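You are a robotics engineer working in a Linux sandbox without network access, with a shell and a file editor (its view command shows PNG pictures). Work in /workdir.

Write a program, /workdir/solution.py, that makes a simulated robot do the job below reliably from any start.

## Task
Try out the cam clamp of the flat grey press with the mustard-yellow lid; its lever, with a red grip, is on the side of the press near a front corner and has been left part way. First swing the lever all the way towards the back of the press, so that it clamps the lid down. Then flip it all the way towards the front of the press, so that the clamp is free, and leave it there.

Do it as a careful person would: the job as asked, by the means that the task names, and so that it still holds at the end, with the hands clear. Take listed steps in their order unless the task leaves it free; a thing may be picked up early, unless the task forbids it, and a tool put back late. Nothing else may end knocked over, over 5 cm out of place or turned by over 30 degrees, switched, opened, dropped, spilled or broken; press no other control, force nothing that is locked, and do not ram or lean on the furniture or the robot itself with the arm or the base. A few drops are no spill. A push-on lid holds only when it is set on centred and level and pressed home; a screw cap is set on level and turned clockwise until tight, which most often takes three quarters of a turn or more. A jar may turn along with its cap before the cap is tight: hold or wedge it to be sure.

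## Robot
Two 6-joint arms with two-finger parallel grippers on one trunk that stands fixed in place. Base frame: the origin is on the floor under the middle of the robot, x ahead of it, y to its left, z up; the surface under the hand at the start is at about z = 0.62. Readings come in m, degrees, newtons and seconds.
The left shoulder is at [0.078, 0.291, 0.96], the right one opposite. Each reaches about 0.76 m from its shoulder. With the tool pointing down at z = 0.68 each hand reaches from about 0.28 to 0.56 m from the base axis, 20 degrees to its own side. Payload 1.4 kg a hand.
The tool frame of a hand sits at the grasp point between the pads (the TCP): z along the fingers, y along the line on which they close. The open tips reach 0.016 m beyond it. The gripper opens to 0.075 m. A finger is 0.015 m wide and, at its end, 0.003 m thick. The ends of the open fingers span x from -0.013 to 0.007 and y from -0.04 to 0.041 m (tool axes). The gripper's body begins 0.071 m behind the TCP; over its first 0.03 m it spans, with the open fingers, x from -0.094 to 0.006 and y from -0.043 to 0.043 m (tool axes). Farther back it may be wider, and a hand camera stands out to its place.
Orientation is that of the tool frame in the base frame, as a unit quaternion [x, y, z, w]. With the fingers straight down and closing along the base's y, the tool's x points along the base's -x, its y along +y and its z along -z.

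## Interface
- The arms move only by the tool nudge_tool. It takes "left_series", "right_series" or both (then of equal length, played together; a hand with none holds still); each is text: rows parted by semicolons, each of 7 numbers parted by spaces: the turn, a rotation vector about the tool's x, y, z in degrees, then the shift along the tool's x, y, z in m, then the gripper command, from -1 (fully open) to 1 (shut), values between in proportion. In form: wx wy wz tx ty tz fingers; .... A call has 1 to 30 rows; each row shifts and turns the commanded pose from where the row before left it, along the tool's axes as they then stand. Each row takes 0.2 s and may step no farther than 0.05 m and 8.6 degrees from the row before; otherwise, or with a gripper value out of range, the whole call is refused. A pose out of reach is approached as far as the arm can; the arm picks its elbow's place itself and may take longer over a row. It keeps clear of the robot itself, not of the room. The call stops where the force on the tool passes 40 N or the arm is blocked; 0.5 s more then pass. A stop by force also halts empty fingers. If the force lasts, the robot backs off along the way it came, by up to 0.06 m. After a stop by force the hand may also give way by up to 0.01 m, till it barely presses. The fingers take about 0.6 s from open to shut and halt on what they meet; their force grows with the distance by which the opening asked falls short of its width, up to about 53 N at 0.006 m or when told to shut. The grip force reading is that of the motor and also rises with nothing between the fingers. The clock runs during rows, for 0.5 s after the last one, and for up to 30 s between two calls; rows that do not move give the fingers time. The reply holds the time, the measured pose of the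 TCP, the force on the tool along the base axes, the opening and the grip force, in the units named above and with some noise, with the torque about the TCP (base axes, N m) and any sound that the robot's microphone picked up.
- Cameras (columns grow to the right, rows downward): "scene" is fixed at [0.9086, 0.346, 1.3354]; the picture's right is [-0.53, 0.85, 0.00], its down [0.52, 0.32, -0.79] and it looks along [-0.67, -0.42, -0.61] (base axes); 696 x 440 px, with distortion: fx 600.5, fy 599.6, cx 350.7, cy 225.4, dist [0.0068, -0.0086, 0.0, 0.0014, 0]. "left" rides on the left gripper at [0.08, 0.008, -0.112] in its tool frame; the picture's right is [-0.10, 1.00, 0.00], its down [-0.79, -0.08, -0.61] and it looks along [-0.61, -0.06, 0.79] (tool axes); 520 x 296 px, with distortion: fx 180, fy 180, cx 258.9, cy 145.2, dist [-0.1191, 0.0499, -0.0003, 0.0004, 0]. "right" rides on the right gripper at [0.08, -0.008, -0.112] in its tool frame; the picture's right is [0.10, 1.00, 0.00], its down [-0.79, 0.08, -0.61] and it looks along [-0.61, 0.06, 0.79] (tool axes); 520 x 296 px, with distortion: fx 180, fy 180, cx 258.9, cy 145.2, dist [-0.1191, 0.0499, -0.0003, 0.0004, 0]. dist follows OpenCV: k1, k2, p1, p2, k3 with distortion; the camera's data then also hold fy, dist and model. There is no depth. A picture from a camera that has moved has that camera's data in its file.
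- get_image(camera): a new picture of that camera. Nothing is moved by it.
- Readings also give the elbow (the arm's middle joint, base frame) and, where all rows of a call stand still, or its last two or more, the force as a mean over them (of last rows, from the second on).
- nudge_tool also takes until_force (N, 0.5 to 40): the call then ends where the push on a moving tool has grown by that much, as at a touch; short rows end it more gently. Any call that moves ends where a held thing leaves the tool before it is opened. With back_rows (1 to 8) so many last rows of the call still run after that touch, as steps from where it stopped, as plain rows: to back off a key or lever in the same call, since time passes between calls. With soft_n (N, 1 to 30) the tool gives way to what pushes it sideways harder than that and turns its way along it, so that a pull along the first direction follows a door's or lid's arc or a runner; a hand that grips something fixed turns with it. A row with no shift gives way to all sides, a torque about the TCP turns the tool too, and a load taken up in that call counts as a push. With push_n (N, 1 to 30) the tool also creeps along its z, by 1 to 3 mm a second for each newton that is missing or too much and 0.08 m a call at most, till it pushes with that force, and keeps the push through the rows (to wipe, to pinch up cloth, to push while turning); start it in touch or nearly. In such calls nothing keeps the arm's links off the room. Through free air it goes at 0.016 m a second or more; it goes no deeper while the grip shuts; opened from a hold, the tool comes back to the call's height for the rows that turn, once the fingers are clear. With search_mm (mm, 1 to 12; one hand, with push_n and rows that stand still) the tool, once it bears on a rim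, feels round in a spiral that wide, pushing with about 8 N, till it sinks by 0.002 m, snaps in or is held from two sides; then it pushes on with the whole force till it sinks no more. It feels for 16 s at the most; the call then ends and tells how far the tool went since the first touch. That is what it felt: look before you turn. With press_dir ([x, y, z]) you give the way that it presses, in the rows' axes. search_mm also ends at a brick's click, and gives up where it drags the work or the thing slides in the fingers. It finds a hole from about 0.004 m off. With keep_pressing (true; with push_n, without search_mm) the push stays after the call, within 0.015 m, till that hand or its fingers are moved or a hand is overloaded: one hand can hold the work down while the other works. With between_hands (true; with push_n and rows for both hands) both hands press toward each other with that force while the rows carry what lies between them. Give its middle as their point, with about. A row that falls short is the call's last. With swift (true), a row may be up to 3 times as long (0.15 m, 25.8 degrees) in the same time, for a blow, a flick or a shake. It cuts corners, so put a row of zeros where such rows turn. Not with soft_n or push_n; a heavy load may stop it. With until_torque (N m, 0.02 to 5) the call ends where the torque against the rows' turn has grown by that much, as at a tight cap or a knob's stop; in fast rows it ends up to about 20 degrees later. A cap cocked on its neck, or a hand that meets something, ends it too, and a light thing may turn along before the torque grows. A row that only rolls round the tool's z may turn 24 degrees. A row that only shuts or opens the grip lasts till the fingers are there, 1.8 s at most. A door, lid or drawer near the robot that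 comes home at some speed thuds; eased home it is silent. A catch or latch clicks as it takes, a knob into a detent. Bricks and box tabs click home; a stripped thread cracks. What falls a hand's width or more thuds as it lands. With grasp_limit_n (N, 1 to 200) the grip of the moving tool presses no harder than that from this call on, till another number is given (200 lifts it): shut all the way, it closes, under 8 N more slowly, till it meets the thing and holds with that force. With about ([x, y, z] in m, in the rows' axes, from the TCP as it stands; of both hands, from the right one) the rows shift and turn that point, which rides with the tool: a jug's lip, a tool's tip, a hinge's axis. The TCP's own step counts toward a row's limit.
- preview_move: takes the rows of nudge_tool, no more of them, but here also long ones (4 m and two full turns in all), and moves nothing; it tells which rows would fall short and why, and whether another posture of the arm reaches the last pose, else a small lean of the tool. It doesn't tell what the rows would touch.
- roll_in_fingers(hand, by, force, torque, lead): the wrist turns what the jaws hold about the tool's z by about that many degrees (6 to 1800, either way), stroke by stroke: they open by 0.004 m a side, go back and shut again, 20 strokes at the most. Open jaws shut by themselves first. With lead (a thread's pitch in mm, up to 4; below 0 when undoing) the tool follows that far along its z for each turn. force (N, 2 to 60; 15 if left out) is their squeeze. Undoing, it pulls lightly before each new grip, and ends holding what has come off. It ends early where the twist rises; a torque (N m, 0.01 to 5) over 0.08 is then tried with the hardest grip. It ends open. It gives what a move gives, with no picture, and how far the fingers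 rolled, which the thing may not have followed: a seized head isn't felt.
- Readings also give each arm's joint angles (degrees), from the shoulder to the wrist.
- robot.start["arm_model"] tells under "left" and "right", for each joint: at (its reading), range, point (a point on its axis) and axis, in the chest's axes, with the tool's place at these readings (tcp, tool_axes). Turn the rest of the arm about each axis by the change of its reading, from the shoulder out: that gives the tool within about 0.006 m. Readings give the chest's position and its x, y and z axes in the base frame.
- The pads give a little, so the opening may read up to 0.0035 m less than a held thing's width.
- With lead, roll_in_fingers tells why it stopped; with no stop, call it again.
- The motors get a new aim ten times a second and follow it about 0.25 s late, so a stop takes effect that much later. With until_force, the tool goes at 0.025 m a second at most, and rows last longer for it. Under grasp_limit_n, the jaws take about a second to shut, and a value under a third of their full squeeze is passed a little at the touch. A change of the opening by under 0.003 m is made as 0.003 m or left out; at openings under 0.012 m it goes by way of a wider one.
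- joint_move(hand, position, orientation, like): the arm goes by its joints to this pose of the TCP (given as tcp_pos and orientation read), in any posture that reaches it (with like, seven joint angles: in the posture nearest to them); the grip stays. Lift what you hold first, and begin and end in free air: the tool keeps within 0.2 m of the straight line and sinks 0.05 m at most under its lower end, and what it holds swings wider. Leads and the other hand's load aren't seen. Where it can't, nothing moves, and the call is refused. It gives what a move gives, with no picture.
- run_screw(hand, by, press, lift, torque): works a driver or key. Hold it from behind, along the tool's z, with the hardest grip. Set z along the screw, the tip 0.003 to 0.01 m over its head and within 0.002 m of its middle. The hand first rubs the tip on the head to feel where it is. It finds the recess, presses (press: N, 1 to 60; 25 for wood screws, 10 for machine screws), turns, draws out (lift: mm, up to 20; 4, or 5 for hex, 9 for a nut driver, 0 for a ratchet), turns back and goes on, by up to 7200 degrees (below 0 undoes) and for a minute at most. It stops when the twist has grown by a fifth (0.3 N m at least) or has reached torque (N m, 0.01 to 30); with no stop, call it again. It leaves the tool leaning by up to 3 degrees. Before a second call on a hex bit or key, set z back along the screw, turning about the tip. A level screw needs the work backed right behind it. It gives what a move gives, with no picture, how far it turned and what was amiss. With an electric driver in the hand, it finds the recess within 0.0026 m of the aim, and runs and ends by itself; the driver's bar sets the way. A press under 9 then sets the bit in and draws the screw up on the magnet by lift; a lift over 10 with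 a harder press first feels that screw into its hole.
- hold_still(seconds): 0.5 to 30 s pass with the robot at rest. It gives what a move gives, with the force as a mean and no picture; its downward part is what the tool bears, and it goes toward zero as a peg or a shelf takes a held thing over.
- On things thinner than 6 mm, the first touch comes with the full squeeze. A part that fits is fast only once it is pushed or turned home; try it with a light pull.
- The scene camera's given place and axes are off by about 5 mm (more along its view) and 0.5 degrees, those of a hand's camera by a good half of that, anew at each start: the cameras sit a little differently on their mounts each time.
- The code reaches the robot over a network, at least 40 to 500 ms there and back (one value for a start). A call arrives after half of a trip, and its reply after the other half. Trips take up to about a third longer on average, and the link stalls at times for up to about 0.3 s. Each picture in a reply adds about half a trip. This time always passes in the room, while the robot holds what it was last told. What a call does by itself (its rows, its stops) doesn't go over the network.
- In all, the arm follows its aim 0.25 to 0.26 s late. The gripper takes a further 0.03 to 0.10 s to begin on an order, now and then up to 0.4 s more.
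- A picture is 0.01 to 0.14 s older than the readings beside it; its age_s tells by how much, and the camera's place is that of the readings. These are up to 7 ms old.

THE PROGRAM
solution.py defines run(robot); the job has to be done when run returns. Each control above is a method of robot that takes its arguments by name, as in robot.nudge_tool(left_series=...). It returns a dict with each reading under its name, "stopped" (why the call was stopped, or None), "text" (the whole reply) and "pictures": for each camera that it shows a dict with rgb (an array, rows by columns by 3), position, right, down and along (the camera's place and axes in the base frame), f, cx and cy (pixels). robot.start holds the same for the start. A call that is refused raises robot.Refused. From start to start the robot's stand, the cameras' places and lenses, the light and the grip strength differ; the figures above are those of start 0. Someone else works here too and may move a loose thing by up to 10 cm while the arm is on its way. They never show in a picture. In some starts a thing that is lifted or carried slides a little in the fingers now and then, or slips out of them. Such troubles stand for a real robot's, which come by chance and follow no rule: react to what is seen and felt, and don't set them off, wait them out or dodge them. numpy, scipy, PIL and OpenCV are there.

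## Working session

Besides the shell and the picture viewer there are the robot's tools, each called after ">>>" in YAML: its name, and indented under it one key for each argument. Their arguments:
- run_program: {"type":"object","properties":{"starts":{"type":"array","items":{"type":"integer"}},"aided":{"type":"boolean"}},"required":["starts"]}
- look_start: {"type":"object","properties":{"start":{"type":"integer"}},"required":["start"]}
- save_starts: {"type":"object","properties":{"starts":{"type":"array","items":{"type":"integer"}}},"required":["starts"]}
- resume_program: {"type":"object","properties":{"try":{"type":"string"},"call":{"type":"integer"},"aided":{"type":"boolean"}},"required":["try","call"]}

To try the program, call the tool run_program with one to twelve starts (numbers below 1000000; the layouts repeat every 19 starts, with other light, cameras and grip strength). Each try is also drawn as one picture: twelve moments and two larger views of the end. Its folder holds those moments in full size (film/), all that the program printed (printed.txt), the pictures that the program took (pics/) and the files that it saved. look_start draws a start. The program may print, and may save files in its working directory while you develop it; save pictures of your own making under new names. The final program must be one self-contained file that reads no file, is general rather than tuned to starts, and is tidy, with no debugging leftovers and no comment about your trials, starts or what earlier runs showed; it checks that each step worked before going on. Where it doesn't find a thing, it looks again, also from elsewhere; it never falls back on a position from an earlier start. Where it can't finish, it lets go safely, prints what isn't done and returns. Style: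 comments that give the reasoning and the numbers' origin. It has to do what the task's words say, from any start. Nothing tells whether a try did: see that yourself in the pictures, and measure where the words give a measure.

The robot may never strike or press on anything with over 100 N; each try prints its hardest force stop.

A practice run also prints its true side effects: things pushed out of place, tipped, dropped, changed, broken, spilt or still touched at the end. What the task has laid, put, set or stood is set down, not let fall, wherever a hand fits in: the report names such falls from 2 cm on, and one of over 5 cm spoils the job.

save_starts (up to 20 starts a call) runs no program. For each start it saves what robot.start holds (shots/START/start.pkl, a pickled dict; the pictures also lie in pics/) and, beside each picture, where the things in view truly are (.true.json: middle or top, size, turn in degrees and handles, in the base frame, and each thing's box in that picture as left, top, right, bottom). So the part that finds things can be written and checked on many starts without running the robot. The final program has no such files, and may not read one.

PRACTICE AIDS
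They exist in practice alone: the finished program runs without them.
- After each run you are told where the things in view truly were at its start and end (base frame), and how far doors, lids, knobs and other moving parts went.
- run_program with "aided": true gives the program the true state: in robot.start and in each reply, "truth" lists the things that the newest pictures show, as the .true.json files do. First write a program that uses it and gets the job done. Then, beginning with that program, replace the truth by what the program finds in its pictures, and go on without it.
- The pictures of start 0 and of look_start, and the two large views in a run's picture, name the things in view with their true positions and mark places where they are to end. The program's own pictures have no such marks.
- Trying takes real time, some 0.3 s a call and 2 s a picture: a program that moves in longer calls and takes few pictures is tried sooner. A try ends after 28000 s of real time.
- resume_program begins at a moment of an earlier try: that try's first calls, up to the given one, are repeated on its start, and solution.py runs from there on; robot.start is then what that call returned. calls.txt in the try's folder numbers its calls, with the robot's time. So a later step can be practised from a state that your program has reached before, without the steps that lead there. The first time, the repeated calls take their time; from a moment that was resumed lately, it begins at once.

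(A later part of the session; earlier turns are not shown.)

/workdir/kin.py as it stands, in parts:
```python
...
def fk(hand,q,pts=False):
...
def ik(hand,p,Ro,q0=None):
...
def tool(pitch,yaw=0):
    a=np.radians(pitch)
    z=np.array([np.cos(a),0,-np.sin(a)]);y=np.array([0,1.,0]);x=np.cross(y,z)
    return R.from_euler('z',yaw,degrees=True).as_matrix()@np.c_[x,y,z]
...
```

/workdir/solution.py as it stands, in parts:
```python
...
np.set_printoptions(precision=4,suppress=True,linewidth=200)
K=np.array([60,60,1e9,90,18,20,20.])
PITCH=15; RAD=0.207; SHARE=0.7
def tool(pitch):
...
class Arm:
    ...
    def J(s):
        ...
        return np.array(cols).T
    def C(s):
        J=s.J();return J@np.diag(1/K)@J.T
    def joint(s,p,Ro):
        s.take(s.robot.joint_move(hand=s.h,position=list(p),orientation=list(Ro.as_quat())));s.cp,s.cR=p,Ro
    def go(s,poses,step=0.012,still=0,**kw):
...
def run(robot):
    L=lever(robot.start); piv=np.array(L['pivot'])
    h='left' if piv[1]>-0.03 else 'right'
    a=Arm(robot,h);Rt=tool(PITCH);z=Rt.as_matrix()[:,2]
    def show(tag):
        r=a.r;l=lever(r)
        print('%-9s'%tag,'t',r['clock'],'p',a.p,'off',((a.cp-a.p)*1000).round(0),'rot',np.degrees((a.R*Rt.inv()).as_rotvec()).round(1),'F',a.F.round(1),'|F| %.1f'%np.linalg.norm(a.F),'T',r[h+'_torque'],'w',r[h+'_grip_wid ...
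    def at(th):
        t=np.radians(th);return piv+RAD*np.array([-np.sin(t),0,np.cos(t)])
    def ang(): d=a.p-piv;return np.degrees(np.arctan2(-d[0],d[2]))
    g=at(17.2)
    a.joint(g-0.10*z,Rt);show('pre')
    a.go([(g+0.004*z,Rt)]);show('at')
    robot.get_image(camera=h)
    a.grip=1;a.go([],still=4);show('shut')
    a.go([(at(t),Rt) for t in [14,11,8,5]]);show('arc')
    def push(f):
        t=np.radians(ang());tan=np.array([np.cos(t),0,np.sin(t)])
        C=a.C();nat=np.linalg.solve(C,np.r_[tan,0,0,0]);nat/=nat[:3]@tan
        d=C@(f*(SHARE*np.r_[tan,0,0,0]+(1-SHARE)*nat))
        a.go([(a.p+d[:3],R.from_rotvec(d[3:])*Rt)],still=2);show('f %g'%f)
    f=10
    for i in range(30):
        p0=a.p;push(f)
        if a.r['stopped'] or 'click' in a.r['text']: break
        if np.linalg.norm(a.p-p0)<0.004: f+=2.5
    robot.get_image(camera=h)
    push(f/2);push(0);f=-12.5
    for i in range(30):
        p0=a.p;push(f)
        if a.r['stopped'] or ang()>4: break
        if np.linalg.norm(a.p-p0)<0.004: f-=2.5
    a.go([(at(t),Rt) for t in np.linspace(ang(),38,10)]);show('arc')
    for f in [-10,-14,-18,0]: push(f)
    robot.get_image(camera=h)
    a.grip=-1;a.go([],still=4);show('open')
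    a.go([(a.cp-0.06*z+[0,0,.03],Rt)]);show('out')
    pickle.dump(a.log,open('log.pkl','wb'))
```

View /workdir/v/a.png

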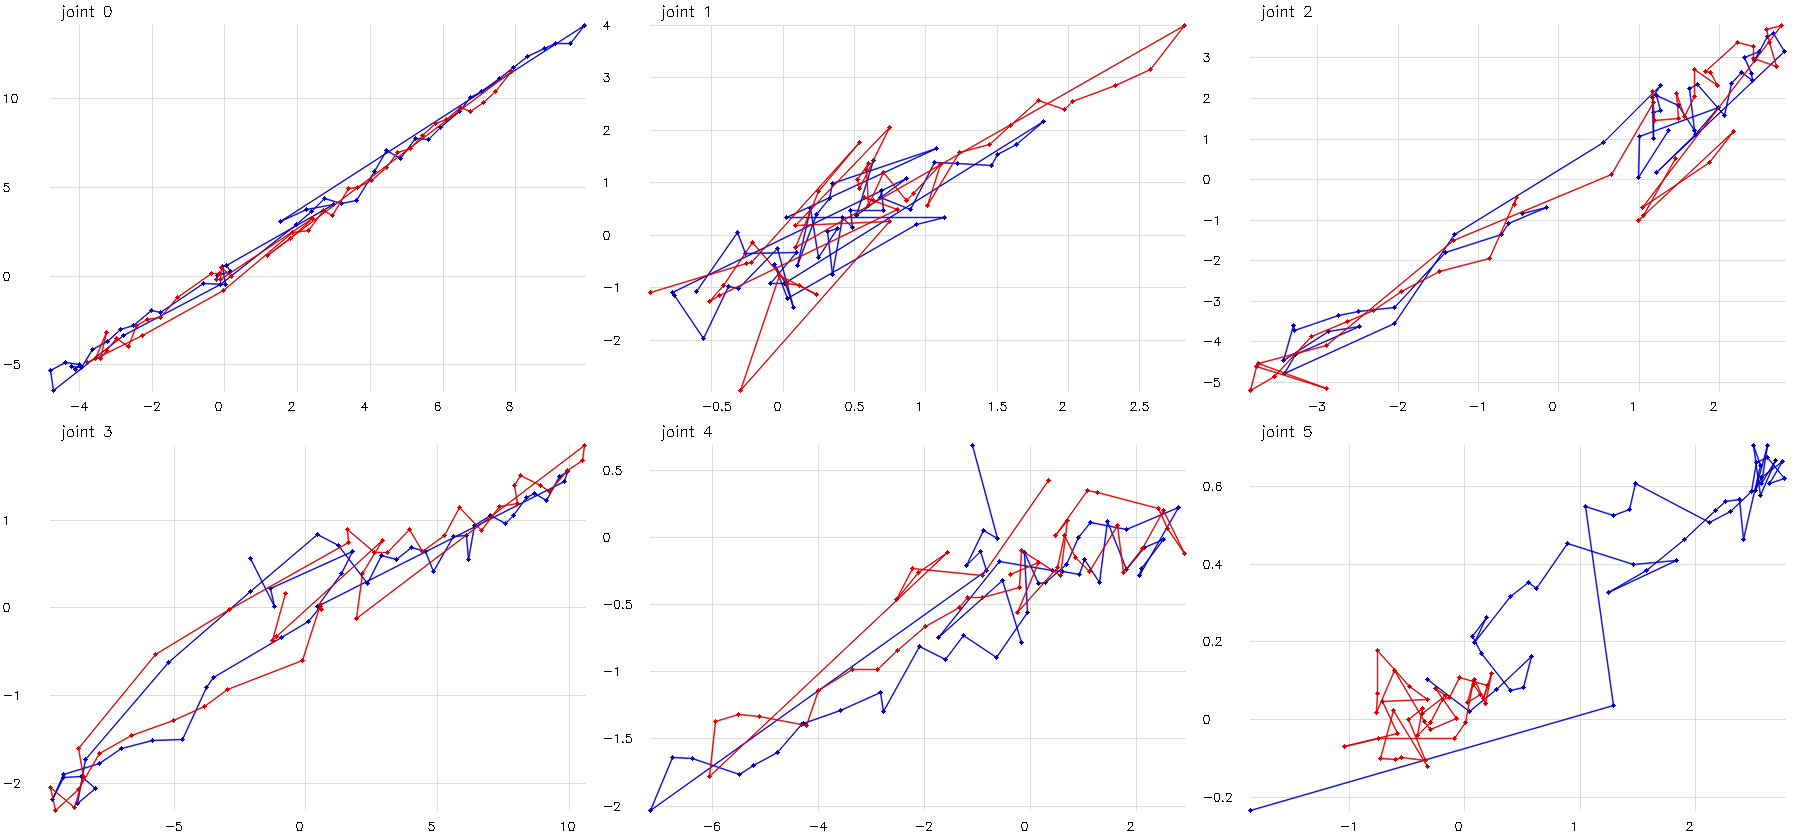

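```bash
cd /workdir; cat > an3.py <<'E'
import pickle,json,numpy as np,cv2
from kin import *
np.set_printoptions(precision=3,suppress=True,linewidth=170)
def rays(pic,uv):
    Km=np.array([[pic['f'],0,pic['cx']],[0,pic['fy'],pic['cy']],[0,0,1]])
    n=cv2.undistortPoints(np.asarray(uv,float).reshape(-1,1,2),Km,pic['dist']).reshape(-1,2)
    d=n[:,:1]*pic['right']+n[:,1:]*pic['down']+pic['along'];return d/np.linalg.norm(d,axis=1,keepdims=True)
for i in range(19):
    pic=pickle.load(open(f'shots/{i}/start.pkl','rb'))['pictures']['scene']
    t=[t for t in json.load(open(f'shots/{i}/pics/000_scene.true.json'))['things'] if t['name']=='platen clamp lever'][0]
    rgb=pic['rgb'].astype(float);hsv=cv2.cvtColor(pic['rgb'],cv2.COLOR_RGB2HSV)
    m=((rgb[...,0]>1.9*rgb[...,1])&(rgb[...,0]>1.7*rgb[...,2])&(rgb[...,0]>45)).astype(np.uint8)
    n,lab,st,c=cv2.connectedComponentsWithStats(m);b=t['box']
    k=max([k for k in range(1,n) if b[0]<c[k,0]<b[2] and b[1]<c[k,1]<b[3]],key=lambda k:st[k,4])
    v,u=np.nonzero(lab==k);d=rays(pic,np.c_[u,v]);piv=np.array(t['pivot']);a=np.radians(17.2);ax=np.array([-np.sin(a),0,np.cos(a)])
    o=pic['position'];d0=d.mean(0);nn=np.cross(d0,ax);nn/=np.linalg.norm(nn);pn=np.cross(ax,nn)
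    P=o+d*(((piv-o)@pn)/(d@pn))[:,None]-piv
    cot=abs(d0@ax)/np.linalg.norm(np.cross(d0,ax))
    s=P@ax;w=P@nn
    print(i,np.array([s.min()+.0105*cot,s.max()-.009*cot,w.min(),w.max(),np.ptp(w),cot]),np.median(hsv[lab==k],0),np.percentile(rgb[lab==k][:,0]/rgb[lab==k][:,1],[10,50,90]))
for hand,y in [('left',.033),('left',-.017),('right',-.017),('right',-.067)]:
  for pitch in [0,5,10]:
    for th,back in [(17,.1),(-4,0),(17,0),(44,0),(44,0.05)]:
        t=np.radians(th);p=np.array([.62-.21*np.sin(t),y,.655+.21*np.cos(t)])-back*tool(pitch)[:,2]
        q,e=ik(hand,p,tool(pitch));_,_,P,A=fk(hand,q,True)
        print(hand,y,pitch,th,back,q.round(0),round(e,3),'arms',(np.cross(A,p-P)@np.array([np.cos(t),0,np.sin(t)])).round(2))
E
python3 an3.py
```

```text
0 [ 0.134  0.221 -0.009  0.012  0.021  0.676] [  3. 211.  89.] [2.868 3.887 4.318]
1 [ 0.126  0.211 -0.009  0.012  0.021  1.096] [  3. 204. 127.] [2.468 3.568 3.935]
2 [ 0.135  0.217 -0.006  0.014  0.021  1.36 ] [  3. 197.  99.] [2.469 3.222 3.654]
3 [ 0.132  0.217 -0.009  0.011  0.02   0.614] [  2. 197.  99.] [2.627 3.414 3.69 ]
4 [ 0.121  0.204 -0.013  0.008  0.02   1.118] [  3. 201.  94.] [2.58  3.565 3.909]
5 [ 0.138  0.221 -0.003  0.018  0.021  0.794] [  3. 196.  88.] [2.525 3.346 3.577]
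6 [ 0.132  0.215 -0.007  0.013  0.021  0.886] [  3. 201. 111.] [2.384 3.419 3.833]
7 [ 0.135  0.217 -0.01   0.01   0.021  0.882] [  4. 210. 110.] [2.25  3.633 4.16 ]
8 [ 0.121  0.207 -0.017  0.004  0.021  1.139] [  3. 208.  92.] [2.446 3.56  4.   ]
9 [ 0.145  0.228 -0.018  0.002  0.021  0.593] [  3. 196. 145.] [2.724 3.378 3.659]
10 [ 0.132  0.215 -0.01   0.011  0.021  1.237] [  3. 196. 117.] [2.333 3.189 3.6  ]
11 [ 0.129  0.214 -0.004  0.018  0.021  0.925] [  3. 202. 156.] [2.551 3.6   3.919]
12 [ 0.129  0.212 -0.012  0.009  0.021  1.21 ] [  3. 205. 129.] [2.635 3.649 4.031]
13 [ 0.131  0.217 -0.006  0.017  0.023  1.002] [  3. 207. 140.] [2.436 3.667 4.029]
14 [ 0.135  0.219 -0.012  0.008  0.02   0.645] [  3. 195. 134.] [2.532 3.378 3.639]
15 [ 0.154  0.234 -0.008  0.012  0.02   1.173] [  3. 199. 102.] [2.446 3.328 3.769]
16 [ 0.127  0.212 -0.005  0.016  0.021  0.727] [  3. 202. 102.] [2.667 3.552 3.793]
17 [ 0.137  0.221 -0.006  0.015  0.021  1.445] [  3. 199. 134.] [2.345 3.295 3.853]
18 [ 0.141  0.222 -0.011  0.01   0.021  0.909] [  3. 202. 124.] [2.455 3.447 3.794]
left 0.033 0 17 0.1 [ 49.  46.   0. 132. -88. 139.  -0.] 0.0 arms [-0.26 -0.19  0.   -0.25 -0.08 -0.   -0.  ]
left 0.033 0 -4 0 [ 33.  59.   0.  93. -62. 123.  -0.] 0.0 arms [-0.27 -0.04  0.   -0.17 -0.02 -0.    0.  ]
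left 0.033 0 17 0 [ 39.  53.   0. 112. -75. 129.  -0.] 0.0 arms [-0.26 -0.23  0.   -0.29 -0.09 -0.   -0.  ]
left 0.033 0 44 0 [ 47.  56.   0. 125. -88. 138.   2.] 0.008 arms [-0.19 -0.39  0.   -0.31 -0.15  0.   -0.  ]
left 0.033 0 44 0.05 [ 53.  52.   0. 133. -88. 144.   5.] 0.015 arms [-0.19 -0.35  0.   -0.28 -0.14  0.01 -0.  ]
left 0.033 5 17 0.1 [ 48.  39.   0. 132. -74. 138.   6.] 0.0 arms [-0.26 -0.19  0.   -0.27 -0.1   0.01 -0.  ]
left 0.033 5 -4 0 [ 33.  56.   0.  93. -53. 123.   3.] 0.0 arms [-0.27 -0.04  0.   -0.18 -0.04  0.   -0.  ]
left 0.033 5 17 0 [ 38.  49.   0. 112. -64. 128.   4.] 0.0 arms [-0.26 -0.23  0.   -0.31 -0.11  0.01 -0.  ]
left 0.033 5 44 0 [ 47.  53.   0. 126. -82. 136.   5.] 0.0 arms [-0.19 -0.39  0.   -0.33 -0.16  0.01 -0.  ]
left 0.033 5 44 0.05 [ 53.  50.   0. 135. -87. 143.   7.] 0.0 arms [-0.19 -0.35  0.   -0.28 -0.15  0.02 -0.  ]
left 0.033 10 17 0.1 [ 48.  33.   0. 131. -59. 137.  11.] 0.0 arms [-0.26 -0.19  0.   -0.29 -0.11  0.02 -0.  ]
left 0.033 10 -4 0 [ 33.  54.   0.  91. -43. 122.   6.] 0.0 arms [-0.27 -0.04  0.   -0.18 -0.06  0.01 -0.  ]
left 0.033 10 17 0 [ 38.  46.   0. 111. -54. 127.   8.] 0.0 arms [-0.26 -0.24  0.   -0.32 -0.12  0.02 -0.  ]
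left 0.033 10 44 0 [ 46.  48.   0. 126. -71. 135.  10.] 0.0 arms [-0.19 -0.4   0.   -0.35 -0.17  0.03 -0.  ]
left 0.033 10 44 0.05 [ 52.  44.   0. 135. -73. 141.  13.] 0.0 arms [-0.19 -0.35  0.   -0.31 -0.16  0.03 -0.  ]
left -0.017 0 17 0.1 [ 54.  49.   0. 121. -81. 144.  -0.] 0.0 arms [-0.3  -0.2   0.   -0.24 -0.08 -0.   -0.  ]
left -0.017 0 -4 0 [ 38.  63.   0.  83. -56. 128.  -0.] 0.0 arms [-0.32 -0.03  0.   -0.14 -0.02 -0.    0.  ]
left -0.017 0 17 0 [ 44.  56.   0. 102. -69. 134.  -0.] 0.0 arms [-0.3  -0.24  0.   -0.27 -0.09 -0.   -0.  ]
left -0.017 0 44 0 [ 52.  61.   0. 115. -86. 142.  -0.] 0.0 arms [-0.23 -0.4   0.   -0.3  -0.14 -0.   -0.  ]
left -0.017 0 44 0.05 [ 58.  57.   0. 123. -88. 148.   2.] 0.004 arms [-0.23 -0.37  0.   -0.27 -0.13  0.   -0.  ]
left -0.017 5 17 0.1 [ 53.  43.   0. 122. -66. 143.   7.] 0.0 arms [-0.3  -0.19  0.   -0.25 -0.09  0.01 -0.  ]
left -0.017 5 -4 0 [ 38.  61.   0.  82. -46. 127.   4.] 0.0 arms [-0.32 -0.03  0.   -0.15 -0.04  0.   -0.  ]
left -0.017 5 17 0 [ 43.  53.   0. 102. -58. 133.   5.] 0.0 arms [-0.3  -0.24  0.   -0.29 -0.1   0.01 -0.  ]
left -0.017 5 44 0 [ 51.  56.   0. 116. -74. 141.   6.] 0.0 arms [-0.23 -0.41  0.   -0.32 -0.15  0.02 -0.  ]
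left -0.017 5 44 0.05 [ 57.  52.   0. 124. -77. 147.   8.] 0.0 arms [-0.23 -0.37  0.   -0.28 -0.14  0.02 -0.  ]
left -0.017 10 17 0.1 [ 52.  37.   0. 120. -52. 141.  13.] 0.0 arms [-0.3  -0.19  0.   -0.27 -0.1   0.03 -0.  ]
left -0.017 10 -4 0 [ 37.  59.   0.  80. -36. 126.   7.] 0.0 arms [-0.32 -0.03  0.   -0.16 -0.06  0.01 -0.  ]
left -0.017 10 17 0 [ 43.  50.   0. 101. -47. 132.   9.] 0.0 arms [-0.3  -0.24  0.   -0.3  -0.12  0.02 -0.  ]
left -0.017 10 44 0 [ 51.  51.   0. 116. -62. 140.  12.] 0.0 arms [-0.23 -0.41  0.   -0.34 -0.16  0.03 -0.  ]
left -0.017 10 44 0.05 [ 57.  46.   0. 125. -63. 145.  15.] 0.0 arms [-0.23 -0.37  0.   -0.31 -0.15  0.04 -0.  ]
right -0.017 0 17 0.1 [ 51.  47.   0. 128. -86. 141.   0.] 0.0 arms [-0.27 -0.2   0.   -0.25 -0.08  0.    0.  ]
right -0.017 0 -4 0 [ 35.  60.   0.  90. -60. 125.   0.] 0.0 arms [-0.28 -0.04  0.   -0.16 -0.02 -0.   -0.  ]
right -0.017 0 17 0 [ 40.  54.   0. 109. -73. 130.   0.] 0.0 arms [-0.27 -0.23  0.   -0.29 -0.09 -0.    0.  ]
right -0.017 0 44 0 [ 49.  58.   0. 122. -88. 139.   1.] 0.004 arms [-0.2  -0.4   0.   -0.31 -0.15  0.   -0.  ]
right -0.017 0 44 0.05 [ 55.  54.   0. 130. -88. 146.   4.] 0.012 arms [-0.2  -0.36  0.   -0.27 -0.14  0.01 -0.  ]
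right -0.017 5 17 0.1 [ 50.  40.   0. 129. -71. 140.   6.] 0.0 arms [-0.27 -0.19  0.   -0.27 -0.09  0.01  0.  ]
right -0.017 5 -4 0 [ 34.  57.   0.  89. -51. 124.   3.] 0.0 arms [-0.28 -0.04  0.   -0.17 -0.04  0.   -0.  ]
right -0.017 5 17 0 [ 40.  50.   0. 109. -62. 130.   4.] 0.0 arms [-0.27 -0.24  0.   -0.3  -0.11  0.01  0.  ]
right -0.017 5 44 0 [ 48.  54.   0. 123. -80. 138.   6.] 0.0 arms [-0.2  -0.4   0.   -0.32 -0.16  0.02  0.  ]
right -0.017 5 44 0.05 [ 54.  51.   0. 131. -84. 144.   7.] 0.0 arms [-0.2  -0.36  0.   -0.28 -0.15  0.02  0.  ]
right -0.017 10 17 0.1 [ 49.  34.   0. 128. -57. 138.  11.] 0.0 arms [-0.27 -0.19  0.   -0.28 -0.11  0.02  0.  ]
right -0.017 10 -4 0 [ 34.  55.   0.  88. -41. 123.   7.] 0.0 arms [-0.28 -0.04  0.   -0.18 -0.06  0.01  0.  ]
right -0.017 10 17 0 [ 40.  47.   0. 108. -52. 129.   8.] 0.0 arms [-0.27 -0.24  0.   -0.31 -0.12  0.02  0.  ]
right -0.017 10 44 0 [ 48.  49.   0. 123. -68. 137.  11.] 0.0 arms [-0.2  -0.4   0.   -0.34 -0.17  0.03  0.  ]
right -0.017 10 44 0.05 [ 54.  44.   0. 132. -70. 142.  13.] 0.0 arms [-0.2  -0.36  0.   -0.31 -0.15  0.04  0.  ]
right -0.067 0 17 0.1 [ 45.  43.   0. 138. -88. 135.   2.] 0.006 arms [-0.22 -0.2   0.   -0.27 -0.09  0.   -0.  ]
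right -0.067 0 -4 0 [ 30.  56.   0.  99. -65. 120.   0.] 0.0 arms [-0.23 -0.04  0.   -0.18 -0.02 -0.   -0.  ]
right -0.067 0 17 0 [ 35.  51.   0. 118. -78. 125.   0.] 0.0 arms [-0.22 -0.23  0.   -0.31 -0.1  -0.    0.  ]
right -0.067 0 44 0 [ 43.  53.   0. 131. -88. 134.   4.] 0.015 arms [-0.17 -0.39  0.   -0.32 -0.16  0.01 -0.  ]
right -0.067 0 44 0.05 [ 50.  49.   0. 139. -88. 141.   7.] 0.023 arms [-0.17 -0.34  0.   -0.29 -0.15  0.01 -0.  ]
right -0.067 5 17 0.1 [ 44.  37.   0. 138. -78. 134.   5.] 0.0 arms [-0.22 -0.19  0.   -0.29 -0.1   0.01  0.  ]
right -0.067 5 -4 0 [ 29.  53.   0.  98. -56. 119.   3.] 0.0 arms [-0.23 -0.04  0.   -0.19 -0.04  0.   -0.  ]
right -0.067 5 17 0 [ 35.  47.   0. 118. -68. 125.   3.] 0.0 arms [-0.22 -0.23  0.   -0.32 -0.11  0.01  0.  ]
right -0.067 5 44 0 [ 43.  52.   0. 132. -88. 133.   5.] 0.0 arms [-0.17 -0.39  0.   -0.33 -0.17  0.01  0.  ]
right -0.067 5 44 0.05 [ 49.  47.   0. 141. -88. 139.   8.] 0.006 arms [-0.17 -0.34  0.   -0.29 -0.16  0.02 -0.  ]
right -0.067 10 17 0.1 [ 44.  30.   0. 137. -63. 133.   9.] 0.0 arms [-0.22 -0.19  0.   -0.31 -0.12  0.02  0.  ]
right -0.067 10 -4 0 [ 29.  51.   0.  97. -46. 119.   6.] 0.0 arms [-0.23 -0.04  0.   -0.2  -0.06  0.01  0.  ]
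right -0.067 10 17 0 [ 34.  43.   0. 117. -58. 124.   7.] 0.0 arms [-0.22 -0.24  0.   -0.33 -0.13  0.01  0.  ]
right -0.067 10 44 0 [ 42.  47.   0. 132. -76. 131.   9.] 0.0 arms [-0.17 -0.39  0.   -0.35 -0.18  0.02  0.  ]
right -0.067 10 44 0.05 [ 48.  43.   0. 141. -79. 137.  11.] 0.0 arms [-0.17 -0.35  0.   -0.31 -0.17  0.03  0.  ]
```

```bash
cd /workdir; python3 - <<'E'
s=open('solution.py').read()
s=s.replace("K=np.array([60,60,1e9,90,18,20,20.])","K=np.array([80,80,1e9,80,10,10,10.])").replace("PITCH=15; RAD=0.207; SHARE=0.7","PITCH=8; RAD=0.202; SHARE=1.0")
s=s.replace("    def C(s):","""    def fk(s,q):
        m=s.robot.start['arm_model'][s.h]
        Rr=R.identity();t=np.zeros(3)
        for i in range(7):
            a=np.array(m['axis'][i]);p=np.array(m['point'][i])
            Ri=R.from_rotvec(a*np.radians(q[i]-m['at'][i]))
            t=t+Rr.apply(p-Ri.apply(p));Rr=Rr*Ri
        return Rr.apply(m['tcp'])+t,Rr
    def C(s):""")
s=s.replace("""        d=C@(f*(SHARE*np.r_[tan,0,0,0]+(1-SHARE)*nat))
        a.go([(a.p+d[:3],R.from_rotvec(d[3:])*Rt)],still=2);show('f %g'%f)
""","""        w=f*(SHARE*np.r_[tan,0,0,0]+(1-SHARE)*nat)
        q=np.array(a.r[h+'_joint angles']);p0,R0=a.fk(q);p1,R1=a.fk(q+np.degrees(a.J().T@w/K))
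        a.go([(a.p+p1-p0,R1*R0.inv()*Rt)],still=3);show('f %g'%f)
""")
s=s.replace("    a.joint(g-0.10*z,Rt)","""    o=Arm(robot,'left' if h=='right' else 'right');o.go([(np.array([0.3,0.3 if h=='right' else -0.3,1.0]),o.R)],step=0.03)
    a.joint(g-0.10*z,Rt)""")
s=s.replace("h='left' if piv[1]>-0.03 else 'right'","h='left' if piv[1]>0 else 'right'")
s=s.replace("f=10\n","f=16\n").replace("f+=2.5","f+=2").replace("f-=2.5","f-=2").replace("f=-12.5","f=-20")
s=s.replace("push(f/2);push(0);","push(0);").replace("ang()>4: break","ang()>2: break")
s=s.replace("    a.go([(at(t),Rt) for t in np.linspace(ang(),38,10)])","    push(0)\n    a.go([(at(t),Rt) for t in np.linspace(ang(),38,10)],step=0.02)")
open('solution.py','w').write(s)
E
```

```text
(no output)
```

>>> run_program:
  starts: [0,2,1]
  aided: true

```text
start 0: the program ran to its end; ended at 71 s after 42 calls; force stops 0; side effects: none; picture: runs/005_start0/film.png
truly, at the start (base frame, m): platen clamp lever middle [0.584, 0.032, 0.772], turned to 17.2 degrees (shut -4.0, open 40.0); blue paint swatch middle [0.443, 0.46, 0.852], turned -90.0 degrees; sprung shoe of the clamp lever middle [0.594, 0.017, 0.738], slid to -0.0 (shut 0.0, open 0.004); dry mounting press power switch middle [0.554, -0.035, 0.656], turned to -7.0 degrees (shut -7.0, open 7.0); light box dimmer dial middle [0.516, 0.52, 0.895], turned to 0.0 degrees (shut 0.0, open 120.0)
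truly, at the end (base frame, m): platen clamp lever middle [0.541, 0.032, 0.749], turned to 40.0 degrees (shut -4.0, open 40.0); sprung shoe of the clamp lever middle [0.564, 0.017, 0.722], slid to -0.0 (shut 0.0, open 0.004); dry mounting press power switch middle [0.554, -0.035, 0.656], turned to -7.0 degrees (shut -7.0, open 7.0); heated platen middle [0.696, -0.205, 0.717], turned to -0.0 degrees (shut 0.0, open 65.0); desk fan vanes middle [0.803, 0.18, 0.885], turned to 0.0 degrees (shut 0.0, open 180.0); dry mounting press middle [0.71, -0.194, 0.675], turned -90.0 degrees; top plan chest drawer middle [0.599, -0.18, 0.532], slid to 0.0 (shut 0.0, open 0.613); desk fan speed dial middle [0.775, 0.18, 0.667], turned to 0.0 degrees (shut 0.0, open 120.0); blue paint swatch middle [0.443, 0.46, 0.852], turned -90.0 degrees
truly, parts that move: platen clamp lever turns from -4 (shut) to 40 (open) degrees: 17.2 at the start, -4 to 40 on the way, 40 at the end; sprung shoe of the clamp lever slides from 0 (shut) to 4 (open) mm: -0 at the start, -0 to 2.3 on the way, -0 at the end; dry mounting press power switch turns from -7 (shut) to 7 (open) degrees: -7 at the start, -7 to -7 on the way, -7 at the end; light box dimmer dial turns from 0 (shut) to 120 (open) degrees: 0 at the start, 0 to 0 on the way, 0 at the end; heated platen turns from 0 (shut) to 65 (open) degrees: -0 at the start, -0 to -0 on the way, -0 at the end; desk fan vanes turns from 0 (shut) to 180 (open) degrees: 0 at the start, 0 to 0 on the way, 0 at the end; desk fan speed dial turns from 0 (shut) to 120 (open) degrees: 0 at the start, 0 to 0 on the way, 0 at the end; top plan chest drawer slides from 0 (shut) to 613 (open) mm: 0 at the start, 0 to 0 on the way, 0 at the end
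 off [-45. -33. -48.] rot [ 2.5  0.6 -1.8] F [21.5  2.8 -0.4] |F| 21.6 T [0.41, 0.0, -0.32] w 0.0208  th -5.3 ang -3.9 
f -26     t 43.1 p [0.6389 0.0271 0.8624] off [-49. -35. -52.] rot [ 2.5  0.7 -1.6] F [25.9  0.7 -1.8] |F| 26.0 T [0.51, 0.02, -0.32] w 0.021  th -5.2 ang -3.9 
f -28     t 44.5 p [0.6387 0.0267 0.8622] off [-54. -37. -56.] rot [ 2.5  0.8 -1.6] F [26.2  1.9 -0.7] |F| 26.3 T [0.47, 0.05, -0.25] w 0.021  th -5.2 ang -3.8 
f -30     t 46.0 p [0.6384 0.0263 0.8621] off [-58. -39. -60.] rot [ 2.5  0.8 -1.6] F [27.9  2.1 -0.5] |F| 28.0 T [0.46, 0.02, -0.26] w 0.021  th -5.1 ang -3.8 
f -32     t 47.5 p [0.6378 0.0259 0.8621] off [-62. -41. -64.] rot [ 2.5  0.8 -1.6] F [29.1  2.  -1.4] |F| 29.2 T [0.4, -0.04, -0.29] w 0.021  th -4.9 ang -3.8 
f -34     t 49.0 p [0.6371 0.0252 0.862 ] off [-67. -42. -69.] rot [ 2.6  0.7 -1.4] F [30.3  2.1 -0.7] |F| 30.4 T [0.36, -0.04, -0.24] w 0.021  th -4.7 ang -3.6 
f -36     t 50.5 p [0.6272 0.0251 0.8616] off [-63. -44. -73.] rot [3.4 0.5 1. ] F [28.5  2.2 -0.1] |F| 28.5 T [0.1, 0.01, -0.4] w 0.021  th -2.0 ang -0.9 
f -36     t 52.6 p [0.6059 0.0313 0.8621] off [0. 0. 0.] rot [3.6 0.6 5.8] F [5.3 7.2 7. ] |F| 11.4 T [0.01, -0.03, 0.09] w 0.021 STOP th 3.9 ang 5.8 
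f 0       t 54.3 p [0.6064 0.0337 0.8617] off [-0. -2.  0.] rot [2.3 0.3 1.4] F [ 3.6 -4.2 -0.7] |F| 5.6 T [0.41, 0.07, 0.41] w 0.021  th 3.8 ang 6.4 
arc       t 57.0 p [0.4957 0.0314 0.8147] off [-0.  2. -1.] rot [ 2.2  1.2 -1.6] F [ 2.1 -0.2  2.1] |F| 3.0 T [0.36, -0.06, 0.0] w 0.0208  th 37.9 ang 39.9 
f -10     t 59.6 p [0.4926 0.0306 0.8112] off [-34.  15. -59.] rot [ 2.5  1.5 -2.1] F [10.  -0.9  7.5] |F| 12.5 T [0.32, 0.09, 0.03] w 0.0208  th 39.2 ang 40.0 
f -14     t 61.5 p [0.4911 0.0303 0.8088] off [-53.  24. -84.] rot [ 2.4  1.2 -2.3] F [14.6 -1.9  9.4] |F| 17.4 T [0.43, 0.08, 0.07] w 0.0208  th 40.0 ang 40.0 
f -18     t 63.4 p [0.4902 0.03   0.8078] off [ -72.   36. -107.] rot [ 2.4  1.2 -2.4] F [17.6 -0.1 12.5] |F| 21.5 T [0.43, 0.08, -0.12] w 0.0208  th 40.3 ang 40.0 
f 0       t 67.0 p [0.4949 0.0309 0.8143] off [-5. -1. -7.] rot [ 1.2 -0.2 -1.7] F [3.1 1.3 0.3] |F| 3.3 T [0.31, -0.14, -0.18] w 0.0208  th 38.1 ang 40.0 
open      t 69.2 p [0.4909 0.0279 0.8131] off [-1.  2. -5.] rot [ 0.2  0.  -1.6] F [1.  0.  1.9] |F| 2.2 T [0.03, -0.02, -0.06] w 0.0747  th 39.2 ang 40.0 
out       t 71.0 p [0.431  0.0294 0.842 ] off [-0.  1.  4.] rot [ 0.6  0.6 -1.7] F [ 3.2 -1.1 -4.3] |F| 5.5 T [-0.02, -0.01, -0.03] w 0.0747  th 45.3 ang 40.0

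start 2: the program ran to its end; ended at 55 s after 32 calls; force stops 0; side effects: none; picture: runs/005_start2/film.png
truly, at the start (base frame, m): platen clamp lever middle [0.584, -0.068, 0.772], turned to 17.2 degrees (shut -4.0, open 40.0); sprung shoe of the clamp lever middle [0.594, -0.083, 0.738], slid to -0.0 (shut 0.0, open 0.004); dry mounting press power switch middle [0.554, -0.135, 0.656], turned to -7.0 degrees (shut -7.0, open 7.0); blue paint swatch middle [0.443, 0.36, 0.852], turned -90.0 degrees; heated platen middle [0.696, -0.305, 0.717], turned to -0.0 degrees (shut 0.0, open 65.0)
truly, at the end (base frame, m): platen clamp lever middle [0.541, -0.068, 0.749], turned to 40.0 degrees (shut -4.0, open 40.0); sprung shoe of the clamp lever middle [0.564, -0.083, 0.722], slid to -0.0 (shut 0.0, open 0.004); blue paint swatch middle [0.443, 0.36, 0.852], turned -90.0 degrees; dry mounting press power switch middle [0.554, -0.135, 0.656], turned to -7.0 degrees (shut -7.0, open 7.0); light box dimmer dial middle [0.516, 0.42, 0.895], turned to 0.0 degrees (shut 0.0, open 120.0); drawing pencil middle [0.448, 0.56, 0.854], turned -85.0 degrees; heated platen middle [0.696, -0.305, 0.717], turned to -0.0 degrees (shut 0.0, open 65.0); desk fan vanes middle [0.803, 0.08, 0.885], turned to 0.0 degrees (shut 0.0, open 180.0); desk fan speed dial middle [0.775, 0.08, 0.667], turned to 0.0 degrees (shut 0.0, open 120.0); dry mounting press middle [0.71, -0.294, 0.675], turned -90.0 degrees; top plan chest drawer middle [0.599, -0.28, 0.532], slid to 0.0 (shut 0.0, open 0.613); desk fan middle [0.845, 0.08, 0.819], turned -90.0 degrees
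truly, parts that move: platen clamp lever turns from -4 (shut) to 40 (open) degrees: 17.2 at the start, -1.3 to 40 on the way, 40 at the end; sprung shoe of the clamp lever slides from 0 (shut) to 4 (open) mm: -0 at the start, -0 to 2.4 on the way, -0 at the end; dry mounting press power switch turns from -7 (shut) to 7 (open) degrees: -7 at the start, -7 to -7 on the way, -7 at the end; heated platen turns from 0 (shut) to 65 (open) degrees: -0 at the start, -0 to -0 on the way, -0 at the end; light box dimmer dial turns from 0 (shut) to 120 (open) degrees: 0 at the start, 0 to 0 on the way, 0 at the end; desk fan vanes turns from 0 (shut) to 180 (open) degrees: 0 at the start, 0 to 0 on the way, 0 at the end; desk fan speed dial turns from 0 (shut) to 120 (open) degrees: 0 at the start, 0 to 0 on the way, 0 at the end; top plan chest drawer slides from 0 (shut) to 613 (open) mm: 0 at the start, 0 to 0 on the way, 0 at the end
1.4] F [-23.3  -0.6  -1.1] |F| 23.3 T [-0.21, 0.12, -0.26] w 0.0206  th 0.7 ang 2.6 
f 32      t 26.0 p [ 0.6227 -0.071   0.864 ] off [ 42. -44. 110.] rot [0.5 0.1 1.7] F [-22.    0.9  -2.6] |F| 22.1 T [-0.29, 0.18, -0.27] w 0.0206  th -0.7 ang 1.1 
f 32      t 27.9 p [ 0.6284 -0.0661  0.8599] off [0. 0. 0.] rot [0.5 0.4 3. ] F [-17.    2.8  -4. ] |F| 17.7 T [-0.02, 0.35, 0.21] w 0.0206 STOP th -2.3 ang -1.3 
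f 0       t 29.6 p [ 0.6273 -0.0636  0.8599] off [ 1. -3.  0.] rot [0.3 0.4 2.1] F [-3.9 -3.4  1.4] |F| 5.4 T [0.1, 0.1, 0.51] w 0.0206  th -2.0 ang -1.3 
f -20     t 32.3 p [ 0.6234 -0.0595  0.8578] off [-37.  16. -53.] rot [0.1 0.6 1.5] F [13.5 -2.4  1.3] |F| 13.8 T [0.32, 0.09, 0.6] w 0.0206  th -1.0 ang -0.8 
f -20     t 33.8 p [ 0.6209 -0.0591  0.8578] off [-41.  18. -59.] rot [0.1 0.3 0.9] F [15.2 -1.7  1.5] |F| 15.4 T [0.23, 0.1, 0.57] w 0.0206  th -0.3 ang -0.2 
f -22     t 35.2 p [ 0.6183 -0.059   0.8571] off [-46.  19. -66.] rot [0.  0.2 0. ] F [12.3 -3.4  2.2] |F| 13.0 T [0.33, 0.05, 0.53] w 0.0206  th 0.5 ang 0.6 
f -24     t 36.7 p [ 0.6122 -0.0586  0.8564] off [-48.  17. -73.] rot [ 0.2 -0.3 -1.2] F [11.5 -2.4  2.6] |F| 12.1 T [0.34, 0.02, 0.45] w 0.0206  th 2.2 ang 2.3 
f 0       t 39.5 p [ 0.6122 -0.0653  0.8591] off [-0.  7. -3.] rot [ 0.4 -0.8 -1.9] F [-5.9 -2.4  0.6] |F| 6.4 T [0.2, -0.21, 0.04] w 0.0206  th 2.2 ang 3.4 
arc       t 42.2 p [ 0.5002 -0.0636  0.8155] off [-5. -3. -1.] rot [-0.  -0.1  0.9] F [3.3 0.5 0.4] |F| 3.4 T [-0.15, -0.12, -0.05] w 0.0206  th 36.7 ang 39.3 
f -10     t 44.7 p [ 0.4969 -0.0622  0.8107] off [-34. -15. -59.] rot [-0.3  0.8  0.9] F [ 2.4 -3.3  8.2] |F| 9.2 T [0.15, 0.0, 0.61] w 0.0203  th 38.3 ang 40.0 
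f -14     t 46.7 p [ 0.4945 -0.0624  0.8067] off [-53. -24. -83.] rot [-0.7  1.1  1. ] F [ 6.9 -2.9 11.6] |F| 13.8 T [0.03, 0.06, 0.58] w 0.0203  th 39.6 ang 40.0 
f -18     t 49.3 p [ 0.4979 -0.063   0.8135] off [0. 0. 0.] rot [-0.2 -1.   0.7] F [11.3 -2.  14. ] |F| 18.1 T [0.02, -0.19, -0.05] w 0.0203 STOP th 37.6 ang 40.0 
f 0       t 50.7 p [ 0.4982 -0.0629  0.8135] off [-0. -0.  0.] rot [-0.1 -0.1  0.4] F [ 1.2 -2.5 -1.4] |F| 3.1 T [0.06, -0.08, 0.43] w 0.0203  th 37.5 ang 40.0 
open      t 52.8 p [ 0.496  -0.0608  0.8111] off [ 2. -2.  2.] rot [-0.2  0.4  0.6] F [ 0.7 -0.6  0.8] |F| 1.2 T [0.01, -0.05, 0.05] w 0.0748  th 38.5 ang 40.0 
out       t 54.7 p [ 0.4361 -0.061   0.8423] off [ 2. -2. 10.] rot [-0.7  1.8  0.5] F [ 3.   2.9 -5.4] |F| 6.8 T [-0.01, 0.03, 0.01] w 0.0748  th 44.5 ang 40.0

start 1: the program ran to its end; ended at 103 s after 59 calls; force stops 0; side effects: none; picture: runs/005_start1/film.png
truly, at the start (base frame, m): platen clamp lever middle [0.584, -0.018, 0.772], turned to 17.2 degrees (shut -4.0, open 40.0); blue paint swatch middle [0.443, 0.41, 0.852], turned -90.0 degrees; sprung shoe of the clamp lever middle [0.594, -0.033, 0.738], slid to -0.0 (shut 0.0, open 0.004); dry mounting press power switch middle [0.554, -0.085, 0.656], turned to -7.0 degrees (shut -7.0, open 7.0); light box dimmer dial middle [0.516, 0.47, 0.895], turned to 0.0 degrees (shut 0.0, open 120.0); heated platen middle [0.696, -0.255, 0.717], turned to -0.0 degrees (shut 0.0, open 65.0)
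truly, at the end (base frame, m): platen clamp lever middle [0.541, -0.018, 0.749], turned to 40.0 degrees (shut -4.0, open 40.0); dry mounting press power switch middle [0.554, -0.085, 0.656], turned to -7.0 degrees (shut -7.0, open 7.0); sprung shoe of the clamp lever middle [0.564, -0.033, 0.722], slid to -0.0 (shut 0.0, open 0.004); blue paint swatch middle [0.443, 0.41, 0.852], turned -90.0 degrees; light box dimmer dial middle [0.516, 0.47, 0.895], turned to 0.0 degrees (shut 0.0, open 120.0); top plan chest drawer middle [0.599, -0.23, 0.532], slid to 0.0 (shut 0.0, open 0.613); heated platen middle [0.696, -0.255, 0.717], turned to -0.0 degrees (shut 0.0, open 65.0); second plan chest drawer middle [0.599, -0.23, 0.431], slid to 0.0 (shut 0.0, open 0.613); dry mounting press middle [0.71, -0.244, 0.675], turned -90.0 degrees; drawing pencil middle [0.448, 0.61, 0.854], turned -85.0 degrees; desk fan speed dial middle [0.775, 0.13, 0.667], turned to 0.0 degrees (shut 0.0, open 120.0)
truly, parts that move: platen clamp lever turns from -4 (shut) to 40 (open) degrees: 17.2 at the start, 17.2 to 40 on the way, 40 at the end; sprung shoe of the clamp lever slides from 0 (shut) to 4 (open) mm: -0 at the start, -0 to -0 on the way, -0 at the end; dry mounting press power switch turns from -7 (shut) to 7 (open) degrees: -7 at the start, -7 to -7 on the way, -7 at the end; light box dimmer dial turns from 0 (shut) to 120 (open) degrees: 0 at the start, 0 to 0 on the way, 0 at the end; heated platen turns from 0 (shut) to 65 (open) degrees: -0 at the start, -0 to -0 on the way, -0 at the end; desk fan vanes turns from 0 (shut) to 180 (open) degrees: 0 at the start, 0 to 0 on the way, 0 at the end; desk fan speed dial turns from 0 (shut) to 120 (open) degrees: 0 at the start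, 0 to 0 on the way, 0 at the end; top plan chest drawer slides from 0 (shut) to 613 (open) mm: 0 at the start, 0 to 0 on the way, 0 at the end
85  0.9726] off [ 1.  1. 12.] rot [ 0.8 -4.   2.1] F [-0.3 -0.3 -3.3] |F| 3.3 T [0.02, -0.1, 0.05] w 0.0  th -16.6 ang 18.2 
f -20     t 74.1 p [ 0.7101 -0.1813  0.9919] off [-0.  1. 12.] rot [ 0.4 -2.5  2.5] F [ 0.3 -0.8 -2.8] |F| 2.9 T [-0.02, -0.09, 0.05] w 0.0  th -15.0 ang 18.2 
f -20     t 76.0 p [ 0.7028 -0.1622  1.005 ] off [-0.  1. 13.] rot [ 0.4 -0.9  2.8] F [ 0.3 -0.5 -2.5] |F| 2.6 T [-0.02, -0.03, 0.03] w 0.0  th -13.3 ang 18.2 
f -20     t 77.8 p [ 0.693  -0.1405  1.0094] off [-2.  1. 13.] rot [0.2 0.6 3.2] F [ 0.6 -0.3 -2.8] |F| 2.8 T [-0.01, -0.1, 0.03] w 0.0  th -11.6 ang 18.2 
f -20     t 79.7 p [ 0.679  -0.1162  1.0096] off [-2.  1.  8.] rot [-0.3  2.1  3.3] F [ 1.9  0.3 -1.4] |F| 2.4 T [-0.01, -0.03, 0.02] w 0.0  th -9.4 ang 18.2 
f -20     t 81.6 p [ 0.6607 -0.0894  1.0002] off [-3.  0.  5.] rot [-1.3  3.5  4.1] F [5.3 1.9 0.1] |F| 5.6 T [-0.03, 0.0, 0.06] w 0.0  th -6.7 ang 18.2 
f -20     t 83.7 p [ 0.6347 -0.0619  0.9773] off [-2.  0.  3.] rot [-2.4  6.2  4.9] F [4.2 1.8 0.2] |F| 4.5 T [-0.03, 0.03, 0.07] w 0.0  th -2.6 ang 18.2 
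f -20     t 86.2 p [ 0.5958 -0.0374  0.9382] off [-2.  1. -4.] rot [-4.5  9.5  5.4] F [2.5 1.1 1.4] |F| 3.0 T [0.01, 0.07, -0.01] w 0.0  th 4.9 ang 18.2 
f 0       t 88.2 p [ 0.5976 -0.0375  0.9445] off [-2.  0. -6.] rot [ 0.5 -0.5 -0. ] F [ 0.1 -0.6  2.1] |F| 2.2 T [-0.02, 0.09, 0.06] w 0.0  th 4.4 ang 18.2 
arc       t 91.7 p [ 0.4996 -0.0155  0.8188] off [-4. -2. -5.] rot [ 0.2 -0.3  0.2] F [2.6 0.4 0.8] |F| 2.7 T [-0.07, 0.11, 0.08] w 0.0  th 36.3 ang 40.0 
f -10     t 94.1 p [ 0.4963 -0.0158  0.817 ] off [-32. -12. -59.] rot [-0.5  0.   0. ] F [ 2.9 -2.9  7.5] |F| 8.5 T [0.02, -0.1, 0.15] w 0.0  th 37.4 ang 40.0 
f -14     t 96.0 p [ 0.4478 -0.0378  0.7374] off [-2.  1. -4.] rot [-13.7  13.    3.2] F [-0.2 -0.2  2.1] |F| 2.1 T [0.04, -0.12, -0.06] w 0.0  th 64.4 ang 40.0 
f -18     t 99.1 p [ 0.3982 -0.0768  0.6738] off [-35. -19. -32.] rot [-13.1  17.7   3.8] F [8.3 4.4 7.6] |F| 12.1 T [-0.07, 0.03, 0.0] w 0.0  th 85.2 ang 40.0 
f 0       t 99.9 p [ 0.3982 -0.0769  0.6737] off [-0.  0.  0.] rot [-13.1  17.7   3.8] F [7.9 4.  7.8] |F| 11.8 T [-0.07, 0.03, 0.0] w 0.0  th 85.2 ang 40.0 
open      t 102.2 p [ 0.3979 -0.0768  0.6734] off [0. 0. 0.] rot [-12.8  17.7   3.7] F [8.  2.4 7.6] |F| 11.3 T [0.0, 0.0, 0.04] w 0.0751  th 85.3 ang 40.0 
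out       t 103.2 p [ 0.3979 -0.0768  0.6734] off [-59.   0.  39.] rot [-12.8  17.7   3.7] F [7.7 3.4 8. ] |F| 11.6 T [-0.03, -0.03, 0.02] w 0.0751  th 85.3 ang 40.0
```

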